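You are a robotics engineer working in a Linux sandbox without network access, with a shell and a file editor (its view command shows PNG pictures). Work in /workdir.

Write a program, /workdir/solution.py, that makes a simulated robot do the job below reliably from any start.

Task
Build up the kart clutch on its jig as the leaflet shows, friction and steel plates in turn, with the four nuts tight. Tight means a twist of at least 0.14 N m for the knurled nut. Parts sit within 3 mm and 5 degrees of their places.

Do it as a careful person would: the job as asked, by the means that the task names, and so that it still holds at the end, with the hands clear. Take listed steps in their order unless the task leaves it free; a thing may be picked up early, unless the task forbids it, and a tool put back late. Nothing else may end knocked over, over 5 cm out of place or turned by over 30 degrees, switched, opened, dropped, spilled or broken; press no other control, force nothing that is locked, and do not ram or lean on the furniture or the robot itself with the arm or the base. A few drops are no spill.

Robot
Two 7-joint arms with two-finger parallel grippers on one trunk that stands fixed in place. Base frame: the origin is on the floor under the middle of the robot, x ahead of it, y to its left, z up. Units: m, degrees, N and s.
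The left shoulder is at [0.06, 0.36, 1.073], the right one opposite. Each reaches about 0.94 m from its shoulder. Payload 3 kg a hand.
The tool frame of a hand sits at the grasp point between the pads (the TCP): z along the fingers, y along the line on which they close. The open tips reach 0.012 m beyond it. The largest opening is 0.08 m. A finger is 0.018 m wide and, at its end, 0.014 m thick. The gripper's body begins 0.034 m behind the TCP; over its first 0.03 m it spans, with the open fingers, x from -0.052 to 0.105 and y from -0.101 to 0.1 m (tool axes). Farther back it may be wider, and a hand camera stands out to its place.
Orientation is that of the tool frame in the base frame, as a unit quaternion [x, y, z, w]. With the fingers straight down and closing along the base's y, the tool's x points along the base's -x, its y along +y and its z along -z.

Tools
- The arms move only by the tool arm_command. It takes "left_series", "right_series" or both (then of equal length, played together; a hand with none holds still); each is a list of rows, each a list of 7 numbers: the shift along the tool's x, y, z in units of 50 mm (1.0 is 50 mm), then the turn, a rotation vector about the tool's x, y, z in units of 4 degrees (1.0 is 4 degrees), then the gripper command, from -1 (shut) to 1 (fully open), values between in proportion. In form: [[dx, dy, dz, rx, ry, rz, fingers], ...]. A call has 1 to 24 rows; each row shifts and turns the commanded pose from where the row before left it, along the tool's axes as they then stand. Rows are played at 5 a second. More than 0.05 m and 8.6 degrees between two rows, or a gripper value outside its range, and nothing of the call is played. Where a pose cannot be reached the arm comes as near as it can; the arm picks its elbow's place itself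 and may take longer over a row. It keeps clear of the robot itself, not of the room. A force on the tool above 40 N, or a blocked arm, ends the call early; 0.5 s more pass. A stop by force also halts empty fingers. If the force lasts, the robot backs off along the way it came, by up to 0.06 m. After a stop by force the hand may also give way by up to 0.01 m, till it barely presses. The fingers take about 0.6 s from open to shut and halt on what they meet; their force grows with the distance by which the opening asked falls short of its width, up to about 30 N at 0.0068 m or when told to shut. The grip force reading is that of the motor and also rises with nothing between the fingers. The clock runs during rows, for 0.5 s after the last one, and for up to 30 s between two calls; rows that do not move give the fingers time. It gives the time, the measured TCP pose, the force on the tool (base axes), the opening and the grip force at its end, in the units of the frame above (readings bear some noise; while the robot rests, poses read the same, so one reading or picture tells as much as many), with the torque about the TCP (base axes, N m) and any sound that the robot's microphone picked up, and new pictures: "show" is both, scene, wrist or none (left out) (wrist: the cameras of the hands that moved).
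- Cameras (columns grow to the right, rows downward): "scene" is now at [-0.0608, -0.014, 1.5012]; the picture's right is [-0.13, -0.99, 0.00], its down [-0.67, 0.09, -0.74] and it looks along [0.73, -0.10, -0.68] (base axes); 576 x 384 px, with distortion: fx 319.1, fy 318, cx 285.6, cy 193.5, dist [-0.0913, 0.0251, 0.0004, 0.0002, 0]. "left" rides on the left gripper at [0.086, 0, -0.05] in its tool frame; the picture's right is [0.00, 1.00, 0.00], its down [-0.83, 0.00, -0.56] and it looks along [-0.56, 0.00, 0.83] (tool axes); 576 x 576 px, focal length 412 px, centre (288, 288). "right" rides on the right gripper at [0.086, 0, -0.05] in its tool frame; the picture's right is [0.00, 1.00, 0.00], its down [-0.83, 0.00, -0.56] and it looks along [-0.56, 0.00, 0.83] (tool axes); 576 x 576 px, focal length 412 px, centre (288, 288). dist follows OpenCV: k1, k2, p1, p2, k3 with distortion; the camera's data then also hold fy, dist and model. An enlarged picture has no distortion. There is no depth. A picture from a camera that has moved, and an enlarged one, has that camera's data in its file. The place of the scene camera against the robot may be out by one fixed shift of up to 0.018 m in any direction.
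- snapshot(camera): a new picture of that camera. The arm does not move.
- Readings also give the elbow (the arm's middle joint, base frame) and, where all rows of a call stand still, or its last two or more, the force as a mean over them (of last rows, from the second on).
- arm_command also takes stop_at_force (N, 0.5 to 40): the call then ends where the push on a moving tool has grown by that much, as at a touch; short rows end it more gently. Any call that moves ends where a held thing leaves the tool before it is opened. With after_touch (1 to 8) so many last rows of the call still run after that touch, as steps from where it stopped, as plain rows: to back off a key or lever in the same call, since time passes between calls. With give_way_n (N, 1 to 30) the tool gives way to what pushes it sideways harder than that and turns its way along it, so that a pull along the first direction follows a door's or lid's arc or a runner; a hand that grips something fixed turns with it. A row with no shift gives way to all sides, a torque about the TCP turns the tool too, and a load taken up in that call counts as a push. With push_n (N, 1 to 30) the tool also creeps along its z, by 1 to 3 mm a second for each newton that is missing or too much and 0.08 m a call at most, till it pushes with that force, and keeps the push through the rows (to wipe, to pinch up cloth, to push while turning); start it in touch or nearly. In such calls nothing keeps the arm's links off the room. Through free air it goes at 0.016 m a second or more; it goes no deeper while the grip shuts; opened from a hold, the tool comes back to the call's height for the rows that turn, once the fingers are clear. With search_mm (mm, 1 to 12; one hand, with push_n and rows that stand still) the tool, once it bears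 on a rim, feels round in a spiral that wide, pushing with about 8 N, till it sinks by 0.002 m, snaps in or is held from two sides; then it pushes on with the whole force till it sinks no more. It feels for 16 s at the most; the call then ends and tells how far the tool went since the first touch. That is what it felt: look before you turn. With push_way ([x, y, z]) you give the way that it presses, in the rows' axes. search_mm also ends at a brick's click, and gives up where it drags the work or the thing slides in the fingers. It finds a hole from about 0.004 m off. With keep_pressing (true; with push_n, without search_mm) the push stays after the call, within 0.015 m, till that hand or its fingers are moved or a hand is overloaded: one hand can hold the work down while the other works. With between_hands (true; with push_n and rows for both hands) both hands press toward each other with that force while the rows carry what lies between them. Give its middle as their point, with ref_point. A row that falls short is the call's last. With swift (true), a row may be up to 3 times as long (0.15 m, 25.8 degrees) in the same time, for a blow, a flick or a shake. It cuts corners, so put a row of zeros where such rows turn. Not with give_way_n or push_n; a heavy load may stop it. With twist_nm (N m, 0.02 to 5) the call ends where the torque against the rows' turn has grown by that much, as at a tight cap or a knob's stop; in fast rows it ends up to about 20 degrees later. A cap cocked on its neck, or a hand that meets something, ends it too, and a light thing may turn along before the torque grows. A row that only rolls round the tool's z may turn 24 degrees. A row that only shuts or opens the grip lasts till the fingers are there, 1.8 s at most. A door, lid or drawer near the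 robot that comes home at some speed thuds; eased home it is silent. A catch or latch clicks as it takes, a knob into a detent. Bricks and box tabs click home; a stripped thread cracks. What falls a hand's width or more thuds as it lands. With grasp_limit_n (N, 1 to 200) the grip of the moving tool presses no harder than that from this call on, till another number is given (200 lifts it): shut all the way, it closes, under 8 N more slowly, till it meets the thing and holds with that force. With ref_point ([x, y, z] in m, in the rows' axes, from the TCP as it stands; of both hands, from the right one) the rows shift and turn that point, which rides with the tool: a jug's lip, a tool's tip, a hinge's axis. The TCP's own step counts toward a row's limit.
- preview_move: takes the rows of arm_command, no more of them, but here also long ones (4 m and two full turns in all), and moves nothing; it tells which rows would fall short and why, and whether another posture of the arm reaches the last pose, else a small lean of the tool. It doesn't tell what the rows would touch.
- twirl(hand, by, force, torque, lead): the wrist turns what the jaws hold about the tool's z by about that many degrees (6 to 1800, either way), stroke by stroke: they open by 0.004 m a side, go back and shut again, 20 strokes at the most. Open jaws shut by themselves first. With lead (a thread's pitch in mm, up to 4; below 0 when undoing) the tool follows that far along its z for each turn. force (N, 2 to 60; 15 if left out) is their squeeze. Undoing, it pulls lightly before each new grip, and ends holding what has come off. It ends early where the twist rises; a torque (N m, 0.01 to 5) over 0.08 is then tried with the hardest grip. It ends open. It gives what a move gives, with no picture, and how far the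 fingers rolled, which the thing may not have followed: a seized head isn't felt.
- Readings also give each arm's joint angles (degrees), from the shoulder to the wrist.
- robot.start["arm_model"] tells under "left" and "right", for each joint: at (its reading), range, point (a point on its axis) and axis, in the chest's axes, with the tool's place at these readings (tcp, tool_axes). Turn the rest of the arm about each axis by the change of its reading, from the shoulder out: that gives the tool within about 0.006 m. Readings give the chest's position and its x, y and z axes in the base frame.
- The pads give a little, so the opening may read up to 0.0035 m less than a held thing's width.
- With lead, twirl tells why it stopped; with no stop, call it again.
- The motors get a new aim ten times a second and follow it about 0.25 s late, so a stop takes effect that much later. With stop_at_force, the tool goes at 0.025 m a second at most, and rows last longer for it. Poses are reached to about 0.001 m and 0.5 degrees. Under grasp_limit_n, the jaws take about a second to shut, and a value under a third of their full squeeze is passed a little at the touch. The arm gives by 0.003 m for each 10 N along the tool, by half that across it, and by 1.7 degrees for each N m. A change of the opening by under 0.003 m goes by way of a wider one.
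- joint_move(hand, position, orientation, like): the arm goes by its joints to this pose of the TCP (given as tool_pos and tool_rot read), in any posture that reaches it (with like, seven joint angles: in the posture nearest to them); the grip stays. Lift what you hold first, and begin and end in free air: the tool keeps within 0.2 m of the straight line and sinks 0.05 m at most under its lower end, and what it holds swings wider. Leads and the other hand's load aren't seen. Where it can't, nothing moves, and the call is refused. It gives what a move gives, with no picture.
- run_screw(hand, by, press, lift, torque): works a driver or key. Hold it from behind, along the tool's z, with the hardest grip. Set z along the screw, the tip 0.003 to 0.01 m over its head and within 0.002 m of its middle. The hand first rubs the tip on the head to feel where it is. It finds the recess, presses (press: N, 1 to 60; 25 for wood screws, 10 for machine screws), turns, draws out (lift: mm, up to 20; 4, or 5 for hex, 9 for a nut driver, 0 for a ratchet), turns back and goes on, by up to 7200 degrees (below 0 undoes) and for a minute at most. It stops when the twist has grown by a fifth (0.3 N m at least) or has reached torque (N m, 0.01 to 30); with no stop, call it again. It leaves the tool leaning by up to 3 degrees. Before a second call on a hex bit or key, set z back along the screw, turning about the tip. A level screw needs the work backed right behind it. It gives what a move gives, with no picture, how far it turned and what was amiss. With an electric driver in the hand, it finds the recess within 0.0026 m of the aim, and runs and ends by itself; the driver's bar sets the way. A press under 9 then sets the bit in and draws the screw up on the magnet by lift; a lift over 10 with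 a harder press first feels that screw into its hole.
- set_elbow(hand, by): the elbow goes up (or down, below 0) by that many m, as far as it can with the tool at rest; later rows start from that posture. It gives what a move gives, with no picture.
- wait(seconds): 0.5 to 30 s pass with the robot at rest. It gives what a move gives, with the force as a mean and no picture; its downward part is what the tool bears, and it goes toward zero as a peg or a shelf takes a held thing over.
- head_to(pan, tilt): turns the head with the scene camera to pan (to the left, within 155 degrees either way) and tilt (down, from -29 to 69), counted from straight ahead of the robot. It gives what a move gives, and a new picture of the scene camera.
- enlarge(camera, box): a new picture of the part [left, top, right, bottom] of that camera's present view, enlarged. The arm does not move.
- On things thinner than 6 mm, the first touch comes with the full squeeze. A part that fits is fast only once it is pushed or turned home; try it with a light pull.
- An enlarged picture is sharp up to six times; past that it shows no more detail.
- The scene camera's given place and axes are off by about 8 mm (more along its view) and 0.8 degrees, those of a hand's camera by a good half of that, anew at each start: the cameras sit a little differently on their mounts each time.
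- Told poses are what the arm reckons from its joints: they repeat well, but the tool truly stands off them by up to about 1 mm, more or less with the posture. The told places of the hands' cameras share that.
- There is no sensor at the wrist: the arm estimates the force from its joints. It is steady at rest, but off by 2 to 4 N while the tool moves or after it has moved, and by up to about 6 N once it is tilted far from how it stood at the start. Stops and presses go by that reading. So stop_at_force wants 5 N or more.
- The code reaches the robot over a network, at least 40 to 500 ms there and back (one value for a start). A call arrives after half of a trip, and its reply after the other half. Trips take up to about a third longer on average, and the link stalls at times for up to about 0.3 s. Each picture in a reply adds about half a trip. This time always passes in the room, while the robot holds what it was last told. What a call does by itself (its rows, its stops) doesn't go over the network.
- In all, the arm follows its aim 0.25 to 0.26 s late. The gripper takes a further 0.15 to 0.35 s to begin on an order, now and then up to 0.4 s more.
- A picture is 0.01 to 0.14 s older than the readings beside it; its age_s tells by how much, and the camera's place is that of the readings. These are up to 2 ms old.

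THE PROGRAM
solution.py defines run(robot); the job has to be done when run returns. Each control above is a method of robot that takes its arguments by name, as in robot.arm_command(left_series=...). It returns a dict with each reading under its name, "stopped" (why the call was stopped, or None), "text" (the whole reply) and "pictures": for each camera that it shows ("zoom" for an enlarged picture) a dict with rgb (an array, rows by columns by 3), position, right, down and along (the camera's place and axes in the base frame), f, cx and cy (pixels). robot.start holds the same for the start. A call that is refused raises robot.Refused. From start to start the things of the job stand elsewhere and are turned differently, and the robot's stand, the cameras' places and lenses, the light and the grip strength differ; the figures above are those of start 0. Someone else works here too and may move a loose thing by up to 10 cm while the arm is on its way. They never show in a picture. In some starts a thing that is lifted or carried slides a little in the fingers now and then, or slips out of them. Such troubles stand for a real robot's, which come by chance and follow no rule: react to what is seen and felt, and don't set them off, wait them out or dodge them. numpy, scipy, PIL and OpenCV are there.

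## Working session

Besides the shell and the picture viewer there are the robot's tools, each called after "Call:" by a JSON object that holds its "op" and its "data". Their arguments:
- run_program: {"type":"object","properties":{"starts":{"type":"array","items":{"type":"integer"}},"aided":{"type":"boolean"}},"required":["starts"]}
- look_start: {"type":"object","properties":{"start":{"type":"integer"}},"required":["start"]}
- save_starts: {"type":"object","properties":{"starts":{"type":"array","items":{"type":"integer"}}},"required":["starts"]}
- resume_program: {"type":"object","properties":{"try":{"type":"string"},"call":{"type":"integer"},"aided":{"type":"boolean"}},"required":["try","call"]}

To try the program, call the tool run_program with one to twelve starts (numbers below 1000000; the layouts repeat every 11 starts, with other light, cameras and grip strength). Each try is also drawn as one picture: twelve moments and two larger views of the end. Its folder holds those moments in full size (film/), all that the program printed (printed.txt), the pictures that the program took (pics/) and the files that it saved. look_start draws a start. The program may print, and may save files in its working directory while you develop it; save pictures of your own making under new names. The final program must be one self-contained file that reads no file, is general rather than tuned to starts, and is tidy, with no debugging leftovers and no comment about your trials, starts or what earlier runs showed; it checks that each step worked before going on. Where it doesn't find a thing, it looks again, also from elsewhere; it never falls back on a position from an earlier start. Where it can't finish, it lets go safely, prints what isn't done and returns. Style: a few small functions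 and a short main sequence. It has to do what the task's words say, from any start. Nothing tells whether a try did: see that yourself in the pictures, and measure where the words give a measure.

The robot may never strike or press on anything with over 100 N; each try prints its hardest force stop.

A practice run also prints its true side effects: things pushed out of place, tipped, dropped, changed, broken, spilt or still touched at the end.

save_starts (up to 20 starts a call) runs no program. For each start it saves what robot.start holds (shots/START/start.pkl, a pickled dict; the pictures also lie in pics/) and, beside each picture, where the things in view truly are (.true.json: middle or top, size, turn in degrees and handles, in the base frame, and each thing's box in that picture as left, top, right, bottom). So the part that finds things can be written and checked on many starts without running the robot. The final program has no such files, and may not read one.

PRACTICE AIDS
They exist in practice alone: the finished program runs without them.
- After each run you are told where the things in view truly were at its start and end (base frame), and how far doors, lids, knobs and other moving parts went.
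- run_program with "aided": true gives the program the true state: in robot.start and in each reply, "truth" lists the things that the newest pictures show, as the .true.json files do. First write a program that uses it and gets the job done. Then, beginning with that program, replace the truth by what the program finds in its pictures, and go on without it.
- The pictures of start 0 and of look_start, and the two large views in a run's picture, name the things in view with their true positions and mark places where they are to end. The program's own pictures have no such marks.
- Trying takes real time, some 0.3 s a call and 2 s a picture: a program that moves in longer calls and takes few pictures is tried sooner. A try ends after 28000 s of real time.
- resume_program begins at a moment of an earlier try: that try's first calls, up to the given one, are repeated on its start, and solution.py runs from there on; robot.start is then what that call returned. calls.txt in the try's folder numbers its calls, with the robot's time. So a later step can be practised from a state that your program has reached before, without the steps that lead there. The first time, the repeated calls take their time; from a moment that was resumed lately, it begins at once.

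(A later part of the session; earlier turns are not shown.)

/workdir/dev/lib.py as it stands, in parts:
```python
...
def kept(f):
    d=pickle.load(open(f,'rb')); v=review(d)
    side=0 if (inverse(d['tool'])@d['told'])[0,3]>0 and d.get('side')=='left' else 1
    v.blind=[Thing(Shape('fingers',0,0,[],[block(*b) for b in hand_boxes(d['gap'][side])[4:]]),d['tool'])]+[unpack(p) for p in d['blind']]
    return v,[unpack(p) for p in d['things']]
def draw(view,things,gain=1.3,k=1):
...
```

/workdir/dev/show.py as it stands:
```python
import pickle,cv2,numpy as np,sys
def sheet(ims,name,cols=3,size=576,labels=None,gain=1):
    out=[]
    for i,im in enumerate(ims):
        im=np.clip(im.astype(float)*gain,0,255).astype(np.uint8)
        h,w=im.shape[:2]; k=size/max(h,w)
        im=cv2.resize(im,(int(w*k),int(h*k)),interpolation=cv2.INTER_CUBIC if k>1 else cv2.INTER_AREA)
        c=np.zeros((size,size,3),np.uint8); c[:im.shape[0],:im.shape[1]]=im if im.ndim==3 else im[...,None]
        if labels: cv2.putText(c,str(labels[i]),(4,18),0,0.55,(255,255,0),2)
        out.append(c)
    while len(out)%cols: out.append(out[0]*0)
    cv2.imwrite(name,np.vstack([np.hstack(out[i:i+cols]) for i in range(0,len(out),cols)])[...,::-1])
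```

```bash
cd /workdir && for s in 11 15 17 18 19 20; do echo == $s; grep examined runs/023_start$s/log.txt | sed -E 's/ +/ /g' | cut -c1-170; done | head -150
```

```text
== 11
[41 103s w189] examined friction plate [658.63 36.71 750.57] yaw 40.3 tilt 0.0 q 0.72 [ 0.92 0.36 -1.03] True T[658, 36, 752, 755] y-95.0 t0
[43 109s w195] examined steel plate [ 688.01 -360.01 751.18] yaw 9.7 tilt 0.0 q 0.78 [ 0.86 0.58 -0.42] True T[688, -361, 752, 754] y-80.0 t0
[45 114s w202] examined friction plate [671.56 196.03 750.96] yaw 40.4 tilt 0.0 q 0.74 [ 0.95 0.42 -0.64] True T[672, 195, 752, 755] y-95.0 t0
[47 121s w209] examined clutch basket [ 855.94 -329.67 739.73] yaw 23.7 tilt 0.0 q 0.72 [1.87 0.78 0.13] True T[856, -331, 740, 787] y-112.0 t0
[49 126s w217] examined steel plate [ 714.57 -517.6 751.42] yaw 9.6 tilt 0.0 q 0.78 [ 0.69 0.24 -0.18] True T[715, -519, 752, 754] y-80.0 t0
[51 131s w224] examined knurled nut [ 590.64 -104.59 740.74] yaw -0.1 tilt 2.9 q 0.67 [-0.76 -0.05 1.14] True T?
[53 134s w232] examined pressure plate [861.14 -5.6 750.57] yaw 101.6 tilt 0.0 q 0.73 [ 0.87 -0.56 -1.03] True T[862, -6, 752, 768] y-78.0 t0
[55 140s w237] examined knurled nut [ 597.47 -264.2 740.36] yaw -0.0 tilt 2.9 q 0.69 [-0.76 0.52 0.76] True T?
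[57 143s w245] examined clutch hub [ 949.56 -493.02 739.03] yaw 101.2 tilt 0.0 q 0.66 [ 1.2 -0.19 -0.57] True T[950, -494, 740, 800] y-79.0 t0
[59 151s w253] examined knurled nut [ 611.21 -185.21 740.59] yaw -0.0 tilt 2.5 q 0.69 [-0.61 0.05 0.99] True T?
[61 153s w256] examined knurled nut [ 636.72 -129.18 740.19] yaw 0.0 tilt 2.7 q 0.68 [-0.5 0.17 0.59] True T?
[63 157s w265] examined friction plate [829.24 151.13 749.75] yaw 56.6 tilt 0.0 q 0.74 [ 1.13 -0.22 -1.85] True T[830, 150, 752, 755] y-78.0 t0
[65 163s w271] examined release bearing [ 716.82 -176.98 739.68] yaw 0.0 tilt 0.0 q 0.84 [0.41 0.55 0.08] True T[717, -178, 740, 748] y-101.0 t0
[67 167s w276] examined bronze sleeve [737.99 -80.73 739.51] yaw -0.0 tilt 0.0 q 0.75 [ 0.76 -0.14 -0.09] True T[738, -82, 740, 758] y-93.0 t0
[69 170s w282] examined thrust washer [ 722.82 -241.71 748.67] yaw -0.0 tilt 0.0 q 0.78 [ 0.39 -0.06 0.07] True T[723, -242, 749, 752] y-93.0 t0
[71 173s w290] examined clutch spring [ 655.96 -250.71 739.62] yaw 0.0 tilt 0.0 q 0.74 [0.53 0.61 0.02] True T[656, -252, 740, 768] y-100.0 t0
[73 177s w294] examined clutch spring [666.5 -57.91 739.61] yaw -0.0 tilt 0.0 q 0.72 [0.9 0.8 0.01] True T[667, -59, 740, 768] y-96.0 t0
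[75 179s w298] examined clutch spring [ 678.97 -130.19 739.95] yaw 0.0 tilt 0.0 q 0.73 [0.02 0.29 0.35] True T[680, -131, 740, 768] y-96.0 t0
[77 182s w302] examined clutch spring [ 654.34 -197.5 740.36] yaw 0.0 tilt 0.0 q 0.75 [-0.23 0.3 0.76] True T[655, -198, 740, 768] y-80.0 t0
[79 184s w307] examined pusher [ 723.51 -128.4 747.89] yaw 0.0 tilt 0.0 q 0.64 [0.53 0.22 0.29] True T[724, -129, 748, 768] y-91.0 t0
[328 665s w823] examined pressure plate [861.34 -5.54 750.91] yaw 101.6 tilt 0.0 q 0.72 [ 0.69 -0.97 -0.69] True T[862, -6, 752, 768] y-78.0 t0
[350 718s w880] examined pressure plate [861.13 -5.52 750.86] yaw 11.6 tilt 0.0 q 0.73 [ 0.67 -0.75 -0.74] True T[862, -6, 752, 768] y-78.0 t0
[373 772s w949] examined pressure plate [861.24 -5.57 750.88] yaw 11.6 tilt 0.0 q 0.72 [ 1.22 -0.87 -0.72] True T[862, -6, 752, 768] y-78.0 t0
[396 829s w1019] examined pressure plate [861.41 -5.65 750.78] yaw 101.6 tilt 0.0 q 0.72 [ 1.17 -0.83 -0.82] True T[862, -6, 752, 768] y-78.0 t0
[419 884s w1100] examined pressure plate [861.47 -5.71 750.76] yaw 101.5 tilt 0.0 q 0.72 [ 1.53 -0.85 -0.84] True T[862, -6, 752, 768] y-78.0 t0
[440 939s w1173] examined pressure plate [861.18 -5.5 750.85] yaw 11.6 tilt 0.0 q 0.72 [ 0.43 -0.55 -0.75] True T[862, -6, 752, 768] y-78.0 t0
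[462 994s w1247] examined pressure plate [861.14 -5.69 750.89] yaw 101.6 tilt 0.0 q 0.73 [ 0.54 -0.81 -0.71] True T[862, -6, 752, 768] y-78.0 t0
[484 1049s w1315] examined pressure plate [861.22 -5.55 750.81] yaw 101.5 tilt 0.0 q 0.73 [ 0.66 -0.78 -0.79] True T[862, -6, 752, 768] y-78.0 t0
== 15
[51 129s w208] examined steel plate [ 670.85 -533.53 752.11] yaw 2.7 tilt 0.0 q 0.80 [ 0.22 -0.3 -0.09] True T[671, -534, 752, 754] y-87.0 t0
[53 134s w217] examined clutch basket [ 846.25 -316.89 740.51] yaw 72.1 tilt 0.0 q 0.74 [ 0.91 -0.57 0.31] True T[847, -317, 740, 787] y-107.0 t0
[55 138s w223] examined steel plate [ 663.3 -373.65 752.14] yaw 2.6 tilt 0.0 q 0.81 [ 0.02 -0.01 -0.06] True T[664, -374, 752, 754] y-87.0 t0
[57 144s w233] examined pressure plate [879.37 45.39 751.45] yaw -0.7 tilt 0.0 q 0.75 [ 0.13 -0.23 -0.75] True T[879, 45, 752, 768] y-91.0 t0
[59 149s w241] examined friction plate [722.21 57.99 751.42] yaw 53.8 tilt 0.0 q 0.71 [ 0.44 0.24 -0.78] True T[722, 57, 752, 755] y-81.0 t0
[61 154s w247] examined knurled nut [ 599.7 -275.51 741.39] yaw -0.0 tilt 0.0 q 0.76 [-0.81 -0.27 1.19] True T?
[63 158s w256] examined clutch hub [ 831.57 -514.32 740.34] yaw 120.7 tilt 0.0 q 0.69 [ 0.41 -0.25 0.14] True T[832, -515, 740, 800] y-59.0 t0
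[65 166s w264] examined knurled nut [589.02 -48.63 742.91] yaw -0.0 tilt 0.0 q 0.72 [-1.4 -1.37 2.71] True T?
[67 170s w270] examined friction plate [697.34 216.02 751.93] yaw 53.9 tilt 0.0 q 0.72 [ 0.12 0.17 -0.27] True T[697, 215, 752, 755] y-81.0 t0
[69 176s w277] examined thrust washer [ 719.83 -239.84 749.37] yaw -0.0 tilt 0.0 q 0.81 [ 0.27 -0.31 0.17] True T[720, -240, 749, 752] y-90.0 t0
[71 180s w283] examined bronze sleeve [726.74 -72.87 740.25] yaw -0.0 tilt 0.0 q 0.78 [ 0.15 -0.27 0.05] True T[727, -73, 740, 758] y-102.0 t0
[73 183s w291] examined release bearing [ 712.2 -184.78 740.54] yaw 0.0 tilt 0.0 q 0.85 [0.04 0.03 0.34] True T[713, -185, 740, 748] y-92.0 t0
[75 187s w296] examined knurled nut [ 596.34 -179.07 740.84] yaw 0.0 tilt 2.3 q 0.74 [-0.55 -0.37 0.64] True T?
[77 190s w301] examined clutch spring [ 657.29 -252.53 740.78] yaw 0.0 tilt 0.0 q 0.76 [-0.2 -0.23 0.58] True T[658, -253, 740, 768] y-82.0 t0
[79 193s w305] examined knurled nut [ 610.48 -125.09 741.1 ] yaw 0.0 tilt 2.3 q 0.75 [-0.34 -0.29 0.9 ] True T?
[81 196s w309] examined clutch spring [ 650.75 -189.91 740.89] yaw -0.0 tilt 0.0 q 0.75 [-0.26 -0.36 0.69] True T[651, -190, 740, 768] y-80.0 t0
[83 198s w313] examined clutch spring [ 670.92 -151.62 740.88] yaw 0.0 tilt 0.0 q 0.76 [-0.1 -0.33 0.68] True T[671, -152, 740, 768] y-67.0 t0
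[85 200s w318] examined clutch spring [676.2 -79.67 741.05] yaw 0.0 tilt 0.0 q 0.77 [-0.15 -0.55 0.85] True T[677, -80, 740, 768] y-81.0 t0
[87 203s w322] examined pusher [ 735.21 -132.79 748.58] yaw -0.0 tilt 0.0 q 0.69 [ 0.54 -0.24 0.38] True T[735, -133, 748, 768] y-86.0 t0
[250 532s w676] examined knurled nut [842.89 -9.93 743.49] yaw 0.5 tilt 21.6 q 0.34 [-7.79 -0.9 3.29] True T?
[252 536s w680] examined knurled nut [856.05 -16.3 742.65] yaw 0.0 tilt 6.6 q 0.33 [ 5.36 -7.27 2.45] True T?
[254 541s w684] examined knurled nut [ 714.47 -240.13 743.49] yaw 0.1 tilt 13.9 q 0.45 [-5.41 -6.02 3.29] False T?
[256 545s w689] examined knurled nut [ 718.14 -231.72 737.79] yaw -1.8 tilt 22.4 q 0.37 [-1.74 2.38 -2.41] True T?
[258 550s w693] examined knurled nut [ 687.72 -572.97 739.52] yaw 0.4 tilt 24.4 q 0.31 [ 1.64 5.32 -0.68] True T?
[260 554s w698] examined knurled nut [ 700.29 -579.42 726.48] yaw 0.3 tilt 18.4 q 0.31 [ 14.21 -1.13 -13.72] True T?
[262 558s w703] examined knurled nut [ 647. -316.28 724.63] yaw -1.7 tilt 24.3 q 0.34 [ -1.07 8.9 -15.57] True T?
[264 562s w707] examined knurled nut [ 656.87 -311.21 721.01] yaw -0.9 tilt 24.3 q 0.29 [ 8.8 13.97 -19.19] True T?
== 17
[41 100s w177] examined steel plate [ 641.27 -518.32 752.79] yaw 0.9 tilt 0.0 q 0.68 [ 0.33 0.84 -0.21] True T[640, -517, 752, 754] y-89.0 t0
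[43 105s w187] examined friction plate [645.75 44.46 751.75] yaw 40.6 tilt 0.0 q 0.60 [ 0.93 1.46 -1.25] True T[644, 44, 752, 755] y-94.0 t0
[45 111s w194] examined steel plate [ 638.49 -358.07 752.39] yaw 0.9 tilt 0.0 q 0.66 [ 0.2 1.79 -0.61] True T[637, -357, 752, 754] y-89.0 t0
[47 116s w203] examined friction plate [656.98 203.8 752.42] yaw 40.5 tilt 0.0 q 0.61 [-0.02 1.31 -0.58] True T[655, 204, 752, 755] y-94.0 t0
[49 121s w211] examined pressure plate [844.51 15.46 752.52] yaw -0.6 tilt 0.0 q 0.60 [ 0.21 1.14 -0.48] True T[842, 17, 752, 768] y-90.0 t0
[51 127s w222] examined clutch hub [ 840.07 -536.48 740.95] yaw 82.1 tilt 0.0 q 0.59 [-0.27 1.61 -0.05] True T[839, -536, 740, 800] y-98.0 t0
[53 134s w228] examined knurled nut [ 631.99 -262.92 741.6 ] yaw 0.0 tilt 0.0 q 0.52 [-0.95 1.52 0.6 ] True T?
[55 137s w236] examined clutch basket [ 864.44 -357.11 741.28] yaw 18.4 tilt 0.0 q 0.61 [1.07 1.88 0.28] True T[864, -356, 740, 787] y-72.0 t0
[57 141s w241] examined thrust washer [ 736.08 -310.53 750.41] yaw 0.0 tilt 0.0 q 0.66 [0.27 2.53 0.41] True T[735, -310, 749, 752] y-95.0 t0
[59 145s w246] examined knurled nut [ 606.85 -132.94 742.06] yaw 0.1 tilt 2.4 q 0.54 [-1.66 0.89 1.06] True T[625, -72, 740, 751] y-77.0 t0
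[61 148s w250] examined release bearing [ 728.9 -238.2 741.5] yaw 0.0 tilt 0.0 q 0.73 [-0.29 1.55 0.5 ] True T[728, -238, 740, 748] y-103.0 t0
[63 151s w255] examined knurled nut [ 627.35 -196.37 741.57] yaw -0.0 tilt 2.2 q 0.56 [-1.18 1.08 0.57] True T[625, -72, 740, 751] y-77.0 t0
[65 153s w261] examined clutch spring [ 675.46 -247.29 741.35] yaw 0.0 tilt 0.0 q 0.61 [-0.59 1.13 0.35] True T[675, -247, 740, 768] y-113.0 t0
[67 156s w266] examined bronze sleeve [750.37 -42.92 740.83] yaw -0.0 tilt 0.0 q 0.59 [ 0.01 2.26 -0.17] True T[749, -43, 740, 758] y-124.0 t0
[69 160s w271] examined knurled nut [625.1 -72.26 742.15] yaw 0.0 tilt 0.0 q 0.56 [-0.91 1.08 1.15] True T[625, -72, 740, 751] y-77.0 t0
[71 162s w275] examined clutch spring [ 680.3 -132.82 741.74] yaw 0.0 tilt 0.0 q 0.58 [-0.73 1.16 0.74] True T[680, -133, 740, 768] y-58.0 t0
[73 166s w281] examined friction plate [847.04 174.42 752.14] yaw -0.5 tilt 0.0 q 0.62 [ 2.18 -0.46 -0.86] True T[843, 177, 752, 755] y-90.0 t0
[75 171s w287] examined clutch spring [681.24 -87.38 741.41] yaw 0.0 tilt 0.0 q 0.60 [-0.64 1.77 0.41] True T[681, -87, 740, 768] y-85.0 t0
[77 173s w291] examined pusher [ 726.99 -128.72 748.27] yaw 0.0 tilt 0.0 q 0.49 [ 0.19 1.65 -0.73] True T[725, -129, 748, 768] y-87.0 t0
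[79 176s w294] examined clutch spring [783.45 -90.65 739.74] yaw -0.0 tilt 2.3 q 0.58 [ 0.34 3.28 -1.26] True T[781, -91, 740, 768] y-74.0 t0
== 18
[41 98s w178] examined steel plate [ 660.07 -415.33 752.57] yaw 22.6 tilt 0.0 q 0.80 [-0.59 -0.23 0.27] True T[660, -415, 752, 754] y-67.0 t0
[43 104s w187] examined friction plate [656.73 51.52 751.78] yaw 40.4 tilt 0.0 q 0.73 [ 0.27 0.2 -0.52] True T[656, 51, 752, 755] y-95.0 t0
[45 108s w193] examined friction plate [669.44 210.99 752.12] yaw 40.4 tilt 0.0 q 0.75 [-0.17 0.05 -0.18] True T[669, 211, 752, 755] y-95.0 t0
[47 113s w199] examined pressure plate [843.93 -16.63 752.28] yaw 6.0 tilt 0.0 q 0.75 [-0.31 -0.31 -0.02] True T[844, -17, 752, 768] y-84.0 t0
[49 119s w206] examined steel plate [ 721.84 -563.14 752.52] yaw 22.6 tilt 0.0 q 0.79 [-0.29 -0.36 0.22] True T[722, -563, 752, 754] y-67.0 t0
[51 123s w216] examined clutch hub [ 877.69 -526.51 740.26] yaw 68.4 tilt 0.0 q 0.68 [-1.17 -0.39 -0.04] True T[878, -526, 740, 800] y-112.0 t0
[53 130s w224] examined knurled nut [ 602.68 -133.28 741.79] yaw -0.0 tilt 3.0 q 0.71 [-1.7 -0.88 1.49] True T[631, -78, 740, 751] y-86.0 t0
[55 132s w227] examined knurled nut [ 611.22 -205.23 742.22] yaw -0.0 tilt 0.0 q 0.76 [-1.66 -1.11 1.92] True T[631, -78, 740, 751] y-86.0 t0
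[57 135s w232] examined thrust washer [ 720.31 -292.93 749.59] yaw -0.0 tilt 0.0 q 0.81 [-0.84 -1.41 0.29] True T[720, -292, 749, 752] y-113.0 t0
[59 138s w236] examined knurled nut [ 625.93 -293.78 740.88] yaw 0.1 tilt 2.7 q 0.73 [-1.11 -0.5 0.58] True T[631, -78, 740, 751] y-86.0 t0
[61 141s w242] examined clutch basket [ 889.48 -363.61 740.98] yaw 77.9 tilt 0.0 q 0.75 [-0.74 -0.55 0.68] True T[889, -363, 740, 787] y-103.0 t0
[63 147s w250] examined friction plate [828.02 143.49 751.66] yaw 6.0 tilt 0.0 q 0.75 [-0.15 0.76 -0.64] True T[827, 142, 752, 755] y-84.0 t0
[65 151s w255] examined knurled nut [630.76 -79.02 741.58] yaw 0.0 tilt 2.1 q 0.71 [-1.1 -0.98 1.28] True T[631, -78, 740, 751] y-86.0 t0
[67 154s w260] examined clutch spring [ 666.96 -272.24 741. ] yaw -0.0 tilt 0.0 q 0.77 [-0.9 -1.48 0.7 ] True T[667, -271, 740, 768] y-109.0 t0
[69 157s w265] examined bronze sleeve [747.2 -79.79 740.61] yaw 0.0 tilt 0.0 q 0.77 [-0.09 -0.97 0.31] True T[747, -79, 740, 758] y-84.0 t0
[71 160s w269] examined clutch spring [ 662.42 -200.73 741.06] yaw -0.0 tilt 0.0 q 0.78 [-0.75 -0.62 0.76] True T[663, -200, 740, 768] y-89.0 t0
[73 162s w271] examined clutch spring [ 674.14 -131.25 741.01] yaw 0.0 tilt 0.0 q 0.76 [-1.11 -1.12 0.71] True T[675, -130, 740, 768] y-70.0 t0
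[75 164s w275] examined clutch spring [678.37 -70.83 741.2 ] yaw 0.0 tilt 0.0 q 0.76 [-1. -0.86 0.9 ] True T[679, -70, 740, 768] y-75.0 t0
[77 167s w279] examined pusher [ 724.03 -141.3 748.46] yaw -0.0 tilt 0.0 q 0.71 [-0.15 -0.62 0.16] True T[724, -141, 748, 768] y-94.0 t0
[79 169s w283] examined release bearing [ 747.52 -194.5 739.96] yaw -0.0 tilt 0.0 q 0.86 [ 0.03 -0.68 -0.34] True T[747, -194, 740, 748] y-57.0 t0
[537 931s w1587] examined knurled nut [ 602.64 -133.49 742.38] yaw -0.0 tilt 3.0 q 0.74 [-1.9 -0.92 2.08] True T[631, -78, 740, 751] y-86.0 t0
[594 1005s w1745] examined knurled nut [ 632.47 -142. 741.08] yaw 0.0 tilt 2.6 q 0.73 [-1.15 -0.27 0.78] True T[631, -78, 740, 751] y-86.0 t0
== 19
[41 109s w194] examined friction plate [656.86 174. 751.92] yaw 3.0 tilt 0.0 q 0.75 [ 0.29 0.27 -0.38] True T[657, 174, 752, 755] y-87.0 t0
[43 116s w202] examined steel plate [ 676.81 -423.97 751.88] yaw -0.2 tilt 0.0 q 0.72 [ 0.62 0.3 -0.42] True T[677, -424, 752, 754] y-90.0 t0
[45 122s w209] examined friction plate [665.44 14.49 751.18] yaw 3.0 tilt 0.0 q 0.74 [ 0.56 0.43 -1.12] True T[665, 14, 752, 755] y-87.0 t0
[47 128s w218] examined steel plate [ 676.29 -584.17 751.96] yaw -0.2 tilt 0.0 q 0.72 [ 0.68 -0.41 -0.34] True T[676, -584, 752, 754] y-90.0 t0
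[49 134s w224] examined knurled nut [599.82 -96.66 741.02] yaw 0.0 tilt 0.0 q 0.66 [-0.73 -0.41 0.72] True T[601, -97, 740, 751] y-75.0 t0
[51 137s w228] examined knurled nut [ 616.3 -144.05 741.02] yaw -0.0 tilt 2.5 q 0.63 [-0.83 -0.65 0.72] True T[601, -97, 740, 751] y-75.0 t0
[53 140s w232] examined knurled nut [ 594.26 -237.9 741.02] yaw -0.0 tilt 0.0 q 0.63 [-0.62 -0.47 0.72] True T[601, -97, 740, 751] y-75.0 t0
[55 144s w240] examined pressure plate [822.18 7.16 751.68] yaw 88.0 tilt 0.0 q 0.70 [ 0.14 -0.26 -0.62] True T[822, 7, 752, 768] y-92.0 t0
[57 150s w249] examined clutch basket [ 834.96 -336.33 740.6 ] yaw 26.5 tilt 0.0 q 0.68 [0.9 0.61 0.3 ] True T[835, -337, 740, 787] y-108.0 t0
[59 155s w255] examined clutch spring [ 670.74 -107.33 740.96] yaw 0.0 tilt 0.0 q 0.69 [-0.3 -0.35 0.66] True T[672, -107, 740, 768] y-93.0 t0
[61 158s w259] examined knurled nut [ 632.44 -186.05 741.33] yaw 0.0 tilt 0.0 q 0.65 [-0.92 -0.62 1.03] True T[601, -97, 740, 751] y-75.0 t0
[63 163s w266] examined friction plate [827.81 167.03 751.81] yaw 43.1 tilt 0.0 q 0.75 [ 0.33 -0.03 -0.49] True T[828, 167, 752, 755] y-92.0 t0
[65 170s w279] examined clutch hub [ 831.59 -506.64 740.17] yaw 116.3 tilt 0.0 q 0.63 [ 0.72 0.26 -0.13] True T[832, -507, 740, 800] y-64.0 t0
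[67 179s w290] examined clutch spring [ 660.22 -149.46 740.59] yaw 0.0 tilt 0.0 q 0.72 [-0.11 -0.36 0.29] True T[661, -150, 740, 768] y-90.0 t0
[69 182s w295] examined clutch spring [ 699.87 -308.27 740.34] yaw 0.0 tilt 0.0 q 0.72 [0.1 0.25 0.04] True T[700, -308, 740, 768] y-104.0 t0
[71 185s w300] examined thrust washer [ 717.7 -249.44 748.98] yaw -0.0 tilt 0.0 q 0.72 [ 0.77 1.17 -0.32] True T[718, -250, 749, 752] y-95.0 t0
[73 189s w305] examined clutch spring [ 670.56 -208.06 740.35] yaw 0.0 tilt 0.0 q 0.71 [ 0.22 -0.47 0.05] True T[671, -208, 740, 768] y-94.0 t0
[75 192s w310] examined bronze sleeve [721.34 -87.1 740.37] yaw 0.0 tilt 0.0 q 0.70 [ 0.17 -0.13 0.07] True T[722, -87, 740, 758] y-82.0 t0
[77 195s w315] examined release bearing [ 709.15 -182.76 739.45] yaw -0.0 tilt 0.0 q 0.78 [ 0.68 -0.21 -0.85] True T[709, -183, 740, 748] y-87.0 t0
[79 198s w319] examined pusher [ 734.88 -135.09 747.75] yaw -0.0 tilt 0.0 q 0.63 [ 0.75 -0.04 -0.55] True T[735, -135, 748, 768] y-85.0 t0
== 20
[41 109s w182] examined steel plate [ 643.32 -543.97 752.15] yaw 42.1 tilt 0.0 q 0.77 [ 0.1 -0.57 0.05] True T[643, -544, 752, 754] y-93.0 t0
[43 113s w187] examined steel plate [ 651.41 -384.27 752.21] yaw 42.1 tilt 0.0 q 0.78 [ 0.05 -0.48 0.11] True T[651, -384, 752, 754] y-93.0 t0
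[45 120s w196] examined friction plate [665.65 179.29 751.77] yaw 1.6 tilt 0.0 q 0.72 [ 0.03 0.2 -0.33] True T[665, 179, 752, 755] y-88.0 t0
[47 126s w203] examined clutch basket [ 811.38 -393.58 740.67] yaw 2.9 tilt 0.0 q 0.72 [0.38 0.12 0.57] True T[811, -394, 740, 787] y-86.0 t0
[49 131s w208] examined knurled nut [ 595.81 -241.81 741.84] yaw 0.0 tilt 2.4 q 0.72 [-1.28 -0.92 1.74] True T?
[51 135s w216] examined friction plate [670.64 19.26 751.35] yaw 1.6 tilt 0.0 q 0.72 [ 0.56 0.06 -0.75] True T[670, 19, 752, 755] y-88.0 t0
[53 140s w222] examined pressure plate [861.11 10.83 751.61] yaw 102.4 tilt 0.0 q 0.76 [ 0.27 -0.06 -0.49] True T[861, 11, 752, 768] y-78.0 t0
[55 147s w235] examined clutch hub [ 819.88 -534.02 739.79] yaw -1.4 tilt 0.0 q 0.67 [ 0.46 -0.31 -0.31] True T[819, -534, 740, 800] y-91.0 t0
[57 155s w242] examined knurled nut [610.92 -89.76 741.72] yaw 0.0 tilt 0.0 q 0.73 [-1.07 -1.24 1.62] True T?
[59 158s w247] examined release bearing [ 751.32 -192.28 740.45] yaw -0.0 tilt 0.0 q 0.87 [ 0.07 -0.47 0.35] True T[751, -192, 740, 748] y-92.0 t0
[61 162s w251] examined clutch spring [ 652.41 -269.6 740.17] yaw -0.0 tilt 0.0 q 0.78 [ 0.35 -0.33 0.07] True T[652, -270, 740, 768] y-82.0 t0
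[63 166s w260] examined bronze sleeve [755.11 -88.71 740.55] yaw -0.0 tilt 0.0 q 0.77 [ 0.47 -0.4 0.45] True T[755, -89, 740, 758] y-96.0 t0
[65 170s w265] examined thrust washer [ 724.23 -258.51 749.27] yaw -0.0 tilt 0.0 q 0.81 [-0.53 -0.71 0.17] True T[724, -258, 749, 752] y-87.0 t0
[67 175s w273] examined friction plate [827.09 167.44 750.87] yaw 57.3 tilt 0.0 q 0.72 [ 0.06 0.33 -1.23] True T[826, 167, 752, 755] y-78.0 t0
[69 181s w279] examined knurled nut [ 666.39 -229.02 743.12] yaw -0.0 tilt 0.0 q 0.71 [-1.74 -1.12 3.02] True T?
[71 184s w284] examined knurled nut [708.39 -88. 741.78] yaw -0.0 tilt 0.0 q 0.76 [-0.56 -0.91 1.68] True T?
[73 187s w288] examined clutch spring [ 652.72 -101.38 741.14] yaw 0.0 tilt 0.0 q 0.73 [-0.54 -0.86 1.04] True T[653, -101, 740, 768] y-113.0 t0
[75 189s w291] examined clutch spring [ 670.99 -167.88 740.92] yaw 0.0 tilt 0.0 q 0.76 [-0.46 -0.76 0.82] True T[671, -167, 740, 768] y-110.0 t0
[77 193s w295] examined clutch spring [ 792.18 -266.84 740.72] yaw -0.0 tilt 0.0 q 0.78 [ 0.14 -0.56 0.62] True T[792, -267, 740, 768] y-100.0 t0
[79 196s w299] examined pusher [ 725.4 -142.2 748.61] yaw 0.0 tilt 0.0 q 0.69 [-0.15 -0.56 0.51] True T[725, -142, 748, 768] y-90.0 t0
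[441 869s w1123] examined knurled nut [ 666.1 -228.46 742.24] yaw -0.0 tilt 3.1 q 0.72 [-2.07 -0.69 2.14] True T?
```

```bash
cd /workdir && python3 dev/brief.py 023 full | grep -E '^==|nut' | sed -E 's/ i0/\n      i0/g' | cut -c1-200 | grep -v '    X'
```

```text
== 023_start11
   Stopped, as the pressure plate could not be built in. Not done: pressure plate, clutch spring, clutch spring, clutch spring, clutch spring, knurled nut, knurled
== 023_start15
== 023_start17
391 nut r 12 h0.56 gap20.3
      i0.71 dz-0.2 t0.6 A0.55(-0.17,0.88,-0.03) LOW(0.98,0.1,3.6) F5.
      i0.70 dz-0.39 t0.6 A0.56(-0.6,0.73,-0.18) LOW(-0.52,0.3,0.57) F1.8 {2257FTT} s0.53 dz0.98 t0.1
458 nut r 0 h0.52 gap20.6
      i0.58 dz-0.25 t0.7 A0.62(-0.63,1.,-0.11) LOW(-0.48,-0.23,0.47) F1.1 {2392TTT} s0.63 dz-0.8 t0.2
496 nut r 10 h0.55 lu gap20.6
      i0.56 dz-0.45 t1.0 A0.53(-0.64,0.24,-0.07) lu LOW(-0.12,-0.22,0.03) F2.4 {2349TTT} s0.61 dz-0. t0.7
556 nut r 0 h0.54 gap20.6
      i0.48 dz-0.8 t0.7 A0.59(-0.67,0.46,-0.03) LOW(0.21,0.5,3.) F0.5
      i0.49 dz0.06 t0.5 A0.6(-0.51,0.5,0.01) LOW(-0.38,0.03,0.42) F2.3 {2430FTT} s0.61 dz-0.54 t0.6
   The clutch is built up and its four nuts are tight.
== 023_start18
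403 nut r 12 h0.76 gap20.0
      i0.84 dz-0.4 t0.4 A0.72(-0.25,-0.4,-0.1) lu LOW(0.48,-0.03,4.42) F-0.5
      i0.83 dz-0.1 t0.7 A0.74(0.,-0.26,-0.03) LOW(0.28,0.79,3.99) F5.3
      i0.84 dz-0.21 t0.1 A0.77(-0.07,-0.49,-0.07) LOW(-0.31,-0.05,0.73) F1.1 {2351TTT} s0.70 dz1.76 t0.4
477 nut r 0 h0.71 gap20.9
      i0.70 dz-0.21 t0.9 A0.74(-0.89,0.92,-0.15) LOW(0.15,0.29,4.34) F0.2
      i0.72 dz-0.29 t0.4 A0.73(-0.84,0.9,-0.13) LOW(-0.45,0.13,3.74) F1.
      i0.76 dz0.2 t0.6 A0.76(-0.51,0.8,-0.07) lu lu LOW(0.1,-0.12,3.97) F0.6
      i0.75 dz0.06 t0.5 A0.72(-0.66,0.77,-0.1) LOW(0.03,-0.38,4.16) F0.3
      i0.77 dz-0.16 t0.1 A0.72(-0.56,0.85,-0.08) LOW(-0.12,-0.23,3.88) F0.5
      i0.75 dz0.11 t0.4 A0.8(-0.53,0.99,-0.06) LOW(1.11,0.04,4.08) F0.4 <<the knurled nut did not go into its place>> s0.39 dz24.53 t1.1 s0.31 dz-0.39 t0.4 
537 nut r 0 h0.71 gap20.2
      i0.66 dz-0.25 t0.9 A0.75(-0.63,0.99,-0.09) LOW(0.24,0.27,5.1) F0.3
      i0.70 dz0.08 t0.5 A0.76(-0.59,0.76,-0.08) LOW(0.32,0.14,5.08) F0.1
      i0.69 dz-0.07 t0.1 A0.76(-0.31,0.86,-0.03) LOW(0.15,0.2,4.15) F-0.2
      i0.68 dz0.05 t0.3 A0.72(-0.46,0.66,-0.05) LOW(-0.04,-0.21,4.83) F0.8
      i0.70 dz0.02 t0.6 A0.7(-0.54,0.83,-0.08) LOW(-0.1,-1.01,4.47) F0.3
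      i0.69 dz-0.03 t0.5 A0.8(-0.27,0.53,-0.02) lu lu LOW(0.4,0.24,4.58) F0.8 <<the right arm was stopped in row 3 (right hand): the held thin>> s0.38 dz23.95 t1.1 s0.37 dz-2.57 t0.2 
594 nut r 0 h0.71 gap20.5
      i0.74 dz-0.22 t0.6 A0.75(-0.23,0.63,-0.02) LOW(0.6,0.18,4.17) F1.2
      i0.74 dz-0.35 t0.4 A0.7(-0.54,0.58,-0.08) LOW(-0.25,-0.26,0.89) F0.7 {2392TTF} s0.70 dz-1.12 t1.5
637 nut r 10 h0.69 gap20.5
      i0.71 dz0.34 t1.4 A0.67(-0.26,-0.22,-0.09) LOW(0.38,0.15,0.83) F1.5 {2286TTT} s0.66 dz0.08 t0.6
693 nut r 0 h0.69 gap20.9
      i0.64 dz-0.24 t0.5 A0.7(0.61,0.65,0.15) LOW(-0.52,-0.08,0.88) F0.1 {2433TTT} s0.72 dz-0.43 t0.7
   The clutch is built up and its four nuts are tight.
== 023_start19
378 nut r 12 h0.63 gap21.0
      i0.76 dz-0.51 t0.4 A0.68(-0.15,-0.05,-0.05) LOW(-0.09,-0.25,2.39) F5.4
      i0.74 dz-0.06 t0.2 A0.71(0.11,0.02,0.02) LOW(0.77,0.39,2.12) F1.8
      i0.75 dz-0.65 t0.1 A0.7(0.1,-0.11,-0.) LOW(-0.12,-0.61,0.2) F-0.6 {2286FFF} {2358TTT} s0.64 dz0.88 t0.3
456 nut r 0 h0.64 gap20.5
      i0.65 dz-0.22 t0.1 A0.65(-0.26,0.4,0.01) LOW(0.35,0.06,3.3) F-0.1
      i0.60 dz0.13 t0.5 A0.65(-0.05,0.11,0.04) LOW(-0.04,-0.09,1.2) F-3.1 {2421TFT} s0.65 dz-0.53 t0.6
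499 nut r 10 h0.66 gap20.8
      i0.72 dz-0.85 t0.5 A0.63(0.19,0.19,0.09) LOW(0.49,0.22,3.3) F3.2
      i0.68 dz-0.19 t0.3 A0.57(0.02,0.36,0.07) LOW(0.17,-0.01,3.34) F1.3
      i0.70 dz0.12 t0.8 A0.6(0.06,0.39,0.09) LOW(-0.13,-0.88,0.46) F3.4 {2274TTT} s0.66 dz0.01 t0.6
563 nut r 0 h0.62 gap20.8
      i0.61 dz-0.57 t0.8 A0.66(-0.49,0.01,-0.08) LOW(-0.02,-0.22,0.45) F0.2 {2434TTT} s0.64 dz-0.11 t0.3
   The clutch is built up and its four nuts are tight.
== 023_start20
385 nut r 12 h0.68 gap20.3
      i0.74 dz-0.76 t0.2 A0.79(0.22,-0.26,0.05) LOW(0.37,0.32,5.33) F0.5
      i0.80 dz-0.63 t0.4 A0.74(0.04,-0.16,-0.02) LOW(0.33,0.5,4.46) F5.8
      i0.80 dz-0.11 t0.7 A0.73(-0.07,-0.03,-0.04) LOW(1.02,0.62,4.3) F3.7
      i0.78 dz-0.07 t0.3 A0.73(0.18,-0.03,0.06) LOW(1.05,0.67,4.56) F0.4
      i0.78 dz-0.04 t0.2 A0.72(0.15,-0.07,0.04) LOW(0.96,0.52,3.85) F5.2
      i0.79 dz-0.09 t0.6 A0.72(0.05,-0.04,0.01) LOW(0.7,0.02,4.08) F4.1 <<the knurled nut did not go into its place>> s0.42 dz36.22 t0.9 s0.24 dz-2.34 t0.1 
441 nut r 12 h0.75 gap20.6
      i0.81 dz-0.46 t0.6 A0.73(-0.03,-0.01,-0.01) LOW(0.75,0.25,3.98) F4.5
      i0.79 dz-0.39 t0.8 A0.69(-0.1,-0.16,-0.05) LOW(-0.07,0.25,0.55) F0.2 {2313TFT} s0.63 dz0.87 t0.2
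510 nut r 0 h0.70 gap20.6
      i0.65 dz-0.43 t0.9 A0.71(0.06,0.62,0.04) LOW(0.02,-0.07,4.35) F-1.1
      i0.69 dz0.33 t0.5 A0.78(0.29,0.5,0.08) LOW(0.09,0.1,4.44) F-0.9
      i0.68 dz0.21 t0.2 A0.71(0.,0.51,0.03) LOW(-0.06,-0.05,1.82) F-1.
      i0.70 dz-0.5 t0.2 A0.7(0.38,-0.3,0.09) LOW(0.22,-0.36,4.15) F-0.4
      i0.68 dz-0.41 t0.4 A0.72(0.16,-0.32,0.04) lu lu LOW(-0.19,-0.83,0.99) F-1. {2394TFT} s0.74 dz-0.56 t1.0
572 nut r 10 h0.76 lu lu gap20.6
      i0.74 dz-0.8 t1.0 A0.63(-0.2,0.27,-0.) LOW(-0.23,-0.28,0.79) F1.9 {2356TTT} s0.73 dz0.48 t0.6
632 nut r 0 h0.72 lu lu gap20.6
      i0.64 dz-0.43 t0.6 A0.7(-0.03,0.2,0.01) LOW(-0.43,-0.23,1.26) F0.3 {2434FTT} s0.75 dz0.1 t0.4
   The clutch is built up and its four nuts are tight.
```

```bash
cd /workdir && grep -n -E 'survey|PICK|TEXT' runs/023_start11/log.txt | tail -32 | head -12 | cut -c1-420; grep survey runs/023_start15/log.txt | cut -c1-900; sed -n 300,312p runs/023_start11/calls.txt | cut -c1-200
```

```text
73:[169 349s w503] PICK steel plate right lean 4 merit 18.11 yaws 10 0 tilt 0.0
83:[189 387s w537] PICK friction plate left lean 0 merit 24.38 yaws -5 -4 tilt 0.0
88:[205 423s w567] PICK friction plate right lean 4 merit 18.03 yaws -4 0 tilt 0.0
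98:[222 455s w602] PICK steel plate right lean 4 merit 17.96 yaws 10 0 tilt 0.0
107:[240 492s w635] PICK friction plate left lean 7 merit 18.92 yaws 12 -4 tilt 0.0
112:[256 529s w667] PICK friction plate right lean 4 merit 18.07 yaws -4 0 tilt 0.0
121:[271 560s w704] PICK pusher right lean 4 merit 20.37 yaws 15 0 tilt 0.0
131:[289 587s w735] PICK release bearing right lean 4 merit 21.79 yaws 45 0 tilt 0.0
140:[306 618s w769] PICK pressure plate left lean -35 merit 12.97 yaws 162 56 tilt 0.0
141:[308 626s w775] TEXT arm_command les: [163.7, -98.0, -88.2, 66.7, -117.7, 60.9, -133.3] | left_elbow: [0.384, 0.3689, 1.032] | left hand out of reach, approached as far as the arm can: row 3 (row 3: joint 1, 2 at its end (1 is at the sho
146:[328 665s w823] survey 20 [('ed nut', 591, -105, 0.67), ('ed nut', 597, -264, 0.69), ('ed nut', 611, -185, 0.69), ('ed nut', 637, -129, 0.68), ('spring', 656, -251, 0.74), ('spring', 666, -58, 0.72), ('spring', 679, -130, 0.73), ('spring', 654, -197, 0.75), (' plate', 861, -6, 0.72)]
147:[329 675s w830] PICK pressure plate left lean -35 merit 12.96 yaws 162 56 tilt 0.0
[87 203s w322] survey 19 [(' plate', 671, -534, 0.8), ('basket', 846, -317, 0.74), (' plate', 663, -374, 0.81), (' plate', 879, 45, 0.75), (' plate', 722, 58, 0.71), ('ed nut', 600, -276, 0.76), ('ch hub', 832, -514, 0.69), ('ed nut', 589, -49, 0.72), (' plate', 697, 216, 0.72), ('washer', 720, -240, 0.81), ('sleeve', 727, -73, 0.78), ('earing', 712, -185, 0.85), ('ed nut', 596, -179, 0.74), ('spring', 657, -253, 0.76), ('ed nut', 610, -125, 0.75), ('spring', 651, -190, 0.75), ('spring', 671, -152, 0.76), ('spring', 676, -80, 0.77), ('pusher', 735, -133, 0.69)]
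[242 489s w635] survey 19 [(' plate', 879, 45, 0.75), ('ed nut', 600, -276, 0.76), ('ed nut', 589, -49, 0.72), ('earing', 712, -185, 0.85), ('ed nut', 596, -179, 0.74), ('spring', 657, -253, 0.76), ('ed nut', 610, -125, 0.75), ('spring', 651, -190, 0.75), ('spring', 671, -152, 0.76), ('spring', 676, -80, 0.77), ('pusher', 735, -133, 0.69)]
[264 562s w710] survey 17 [(' plate', 879, 45, 0.75), ('ed nut', 600, -276, 0.76), ('ed nut', 589, -49, 0.72), ('earing', 712, -185, 0.85), ('spring', 657, -253, 0.76), ('spring', 651, -190, 0.75), ('spring', 671, -152, 0.76), ('spring', 676, -80, 0.77), ('pusher', 735, -133, 0.69)]
300 607.6 s arm_command
301 608.9 s arm_command
302 610.0 s arm_command
303 611.5 s arm_command
304 611.7 s enlarge
305 614.5 s arm_command
306 617.8 s arm_command
307 624.0 s arm_command
308 626.2 s arm_command
309 627.3 s arm_command
310 632.8 s arm_command
311 634.1 s arm_command
312 635.2 s arm_command
```

```bash
cd /workdir && grep -E 'in hand|aim|hover' runs/023_start18/log.txt | sed -E 's/ +/ /g' | awk -F'[][ ]' '$2>400' | cut -c1-150 | head -50; python3 - <<'EOF'
exec(open('/workdir/dev/lib.py').read())
fs=sorted(glob.glob('runs/023_start18/k*.pkl'))
sel=[f for f in fs if int(f.split('/k')[1][:4]) in (55,) ]+[f for f in fs if 478<=int(f.split('/k')[1][:4])<=492]
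ims=[]
for f in sel[:4]:
    v,t=kept(f); ims.append(draw(v,t,1.3,1.5)); print(f,v.rgb.shape)
sheet(ims,'tmp/a.png',2,860,[f[-13:] for f in sel[:4]])
EOF
```

```text
[406 704s w905] hover knurled nut [ 610.4 -205.24 742.22] yaw 15.0 tilt 0.0 q 0.76 [-0.82 -0.01 -0. ] T[631, -78, 740, 751] y-86.0 t0
[412 713s w917] in hand knurled nut [ 855.05 -151.41 852.61] yaw 15.0 tilt 0.4 q 0.84 [ 0.21 -0.45 -0.4 ] [0.07 0.39 0. ] T[631, -78, 740, 751] y-86.0
[412 713s w917] aim stud 0.72 [-0.25 -0.4 -0.1 ]
[419 720s w934] in hand knurled nut [ 854.23 -151.63 852.23] yaw 15.5 tilt 0.7 q 0.83 [ 0.05 0.13 -0.1 ] [-0.49 0.73 0. ] T[631, -78, 740, 751] y-86.0
[419 720s w934] aim stud 0.74 [ 0. -0.26 -0.03]
[424 724s w947] in hand knurled nut [ 854.33 -151.19 853.46] yaw 15.4 tilt 0.1 q 0.84 [ 0.03 -0.08 -0.21] [-0.06 0.01 0. ] T[631, -78, 740, 751] y-86.
[424 724s w947] aim stud 0.77 [-0.07 -0.49 -0.07]
[480 857s w1433] hover knurled nut [ 602.54 -133.39 741.79] yaw 13.8 tilt 3.0 q 0.71 [-0.14 -0.11 -0. ] T[631, -78, 740, 751] y-86.0 t0
[486 866s w1446] in hand knurled nut [ 815.91 -189.64 856.8 ] yaw 0.2 tilt 0.9 q 0.70 [ 0.03 -0.44 -0.21] [ 0.1 -0.87 -0. ] T?
[486 866s w1446] aim stud 0.74 [-0.89 0.92 -0.15]
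[491 870s w1459] in hand knurled nut [ 815.78 -190.54 857.2 ] yaw 0.3 tilt 0.4 q 0.72 [ 0.09 -0.13 -0.29] [-0.19 0.29 0. ] T?
[491 870s w1459] aim stud 0.73 [-0.84 0.9 -0.13]
[496 875s w1477] in hand knurled nut [ 816.54 -189.91 857.21] yaw 0.3 tilt 0.6 q 0.76 [ 0.05 -0.17 0.2 ] [-0.5 0.52 0. ] T?
[496 875s w1477] aim stud 0.76 [-0.51 0.8 -0.07]
[505 884s w1498] in hand knurled nut [ 816.26 -189.91 857.86] yaw -0.1 tilt 0.5 q 0.75 [0.01 0.13 0.06] [-0.33 0.32 -0. ] T?
[505 884s w1498] aim stud 0.72 [-0.66 0.77 -0.1 ]
[510 889s w1512] in hand knurled nut [ 815.66 -190.19 857.51] yaw 0.3 tilt 0.1 q 0.77 [-0.04 -0.03 -0.16] [-0.26 0.33 0. ] T?
[510 889s w1512] aim stud 0.72 [-0.56 0.85 -0.08]
[515 894s w1524] in hand knurled nut [ 815.65 -190.17 856.52] yaw 0.3 tilt 0.4 q 0.75 [-0.21 -0.08 0.11] [-0.35 -0.06 -0. ] T?
[515 894s w1524] aim stud 0.8 [-0.53 0.99 -0.06]
[540 936s w1593] hover knurled nut [ 602.69 -133.84 742.38] yaw 22.2 tilt 3.0 q 0.71 [ 0.05 -0.35 -0. ] T[631, -78, 740, 751] y-86.0 t0
[546 945s w1604] in hand knurled nut [ 815.46 -190.81 856.8 ] yaw 0.1 tilt 0.9 q 0.66 [-0.1 -0.24 -0.25] [ 0.39 -0.53 0. ] T?
[546 945s w1604] aim stud 0.75 [-0.63 0.99 -0.09]
[551 950s w1617] in hand knurled nut [ 815.6 -190.82 856.59] yaw 0.2 tilt 0.5 q 0.70 [ 0.06 -0.26 0.08] [-0.01 -0.16 -0. ] T?
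[551 950s w1617] aim stud 0.76 [-0.59 0.76 -0.08]
[556 955s w1631] in hand knurled nut [ 815.98 -190.46 856.92] yaw 0.3 tilt 0.1 q 0.69 [ 0.11 0.03 -0.07] [-0.11 -0.01 -0. ] T?
[556 955s w1631] aim stud 0.76 [-0.31 0.86 -0.03]
[561 960s w1647] in hand knurled nut [ 815.43 -190.38 857.47] yaw 0.2 tilt 0.3 q 0.68 [-0.15 -0.12 0.05] [-0.04 -0.4 -0. ] T?
[561 960s w1647] aim stud 0.72 [-0.46 0.66 -0.05]
[566 964s w1664] in hand knurled nut [ 815.52 -189.6 857.49] yaw 0.2 tilt 0.6 q 0.70 [-0.11 0.19 0.02] [-0.33 -0.09 -0. ] T?
[566 964s w1664] aim stud 0.7 [-0.54 0.83 -0.08]
[571 969s w1680] in hand knurled nut [ 816.51 -190.63 857.36] yaw 0.3 tilt 0.5 q 0.69 [ 0. -0.27 -0.03] [0.29 0.26 0. ] T?
[571 969s w1680] aim stud 0.8 [-0.27 0.53 -0.02]
[597 1011s w1752] hover knurled nut [630.16 -79.06 741.58] yaw 14.5 tilt 2.1 q 0.71 [-0.6 -0.03 -0. ] T[631, -78, 740, 751] y-86.0 t0
[603 1020s w1767] in hand knurled nut [ 815.67 -190.66 855.55] yaw 0.1 tilt 0.6 q 0.74 [ 0.15 -0.43 -0.22] [ 0.01 -0.58 -0. ] T?
[603 1020s w1768] aim stud 0.75 [-0.23 0.63 -0.02]
[608 1025s w1787] in hand knurled nut [ 815.78 -190.77 856.8 ] yaw -0.0 tilt 0.4 q 0.74 [ 0.33 -0.24 -0.35] [-0.18 0.49 -0. ] T?
[608 1025s w1787] aim stud 0.7 [-0.54 0.58 -0.08]
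[640 1113s w2072] hover knurled nut [ 625.97 -293.94 740.88] yaw 4.5 tilt 2.7 q 0.69 [ 0.04 -0.17 0. ] T[814, -189, 834, 845] y-139.0 t0
[646 1123s w2089] in hand knurled nut [ 854.09 -191.17 856.98] yaw 44.7 tilt 1.4 q 0.71 [ 0.08 -0.26 0.34] [ 0.64 -1.08 -0. ] T[814, -189, 834, 845] y
[646 1123s w2089] aim stud 0.67 [-0.26 -0.22 -0.09]
[696 1245s w2701] hover knurled nut [ 632.48 -142.53 741.08] yaw 13.7 tilt 2.6 q 0.69 [ 0.01 -0.53 0. ] T[814, -189, 834, 845] y-139.0 t0
[702 1254s w2720] in hand knurled nut [ 815.84 -151.29 856.14] yaw 44.1 tilt 0.5 q 0.64 [-0.13 -0.04 -0.24] [ 0.27 -0.53 0. ] T[814, -189, 834, 845] y
[702 1254s w2720] aim stud 0.7 [0.61 0.65 0.15]
runs/023_start18/k0055_008.pkl (576, 576, 3)
runs/023_start18/k0480_082.pkl (576, 576, 3)
runs/023_start18/k0486_083.pkl (576, 576, 3)
runs/023_start18/k0491_084.pkl (576, 576, 3)
```

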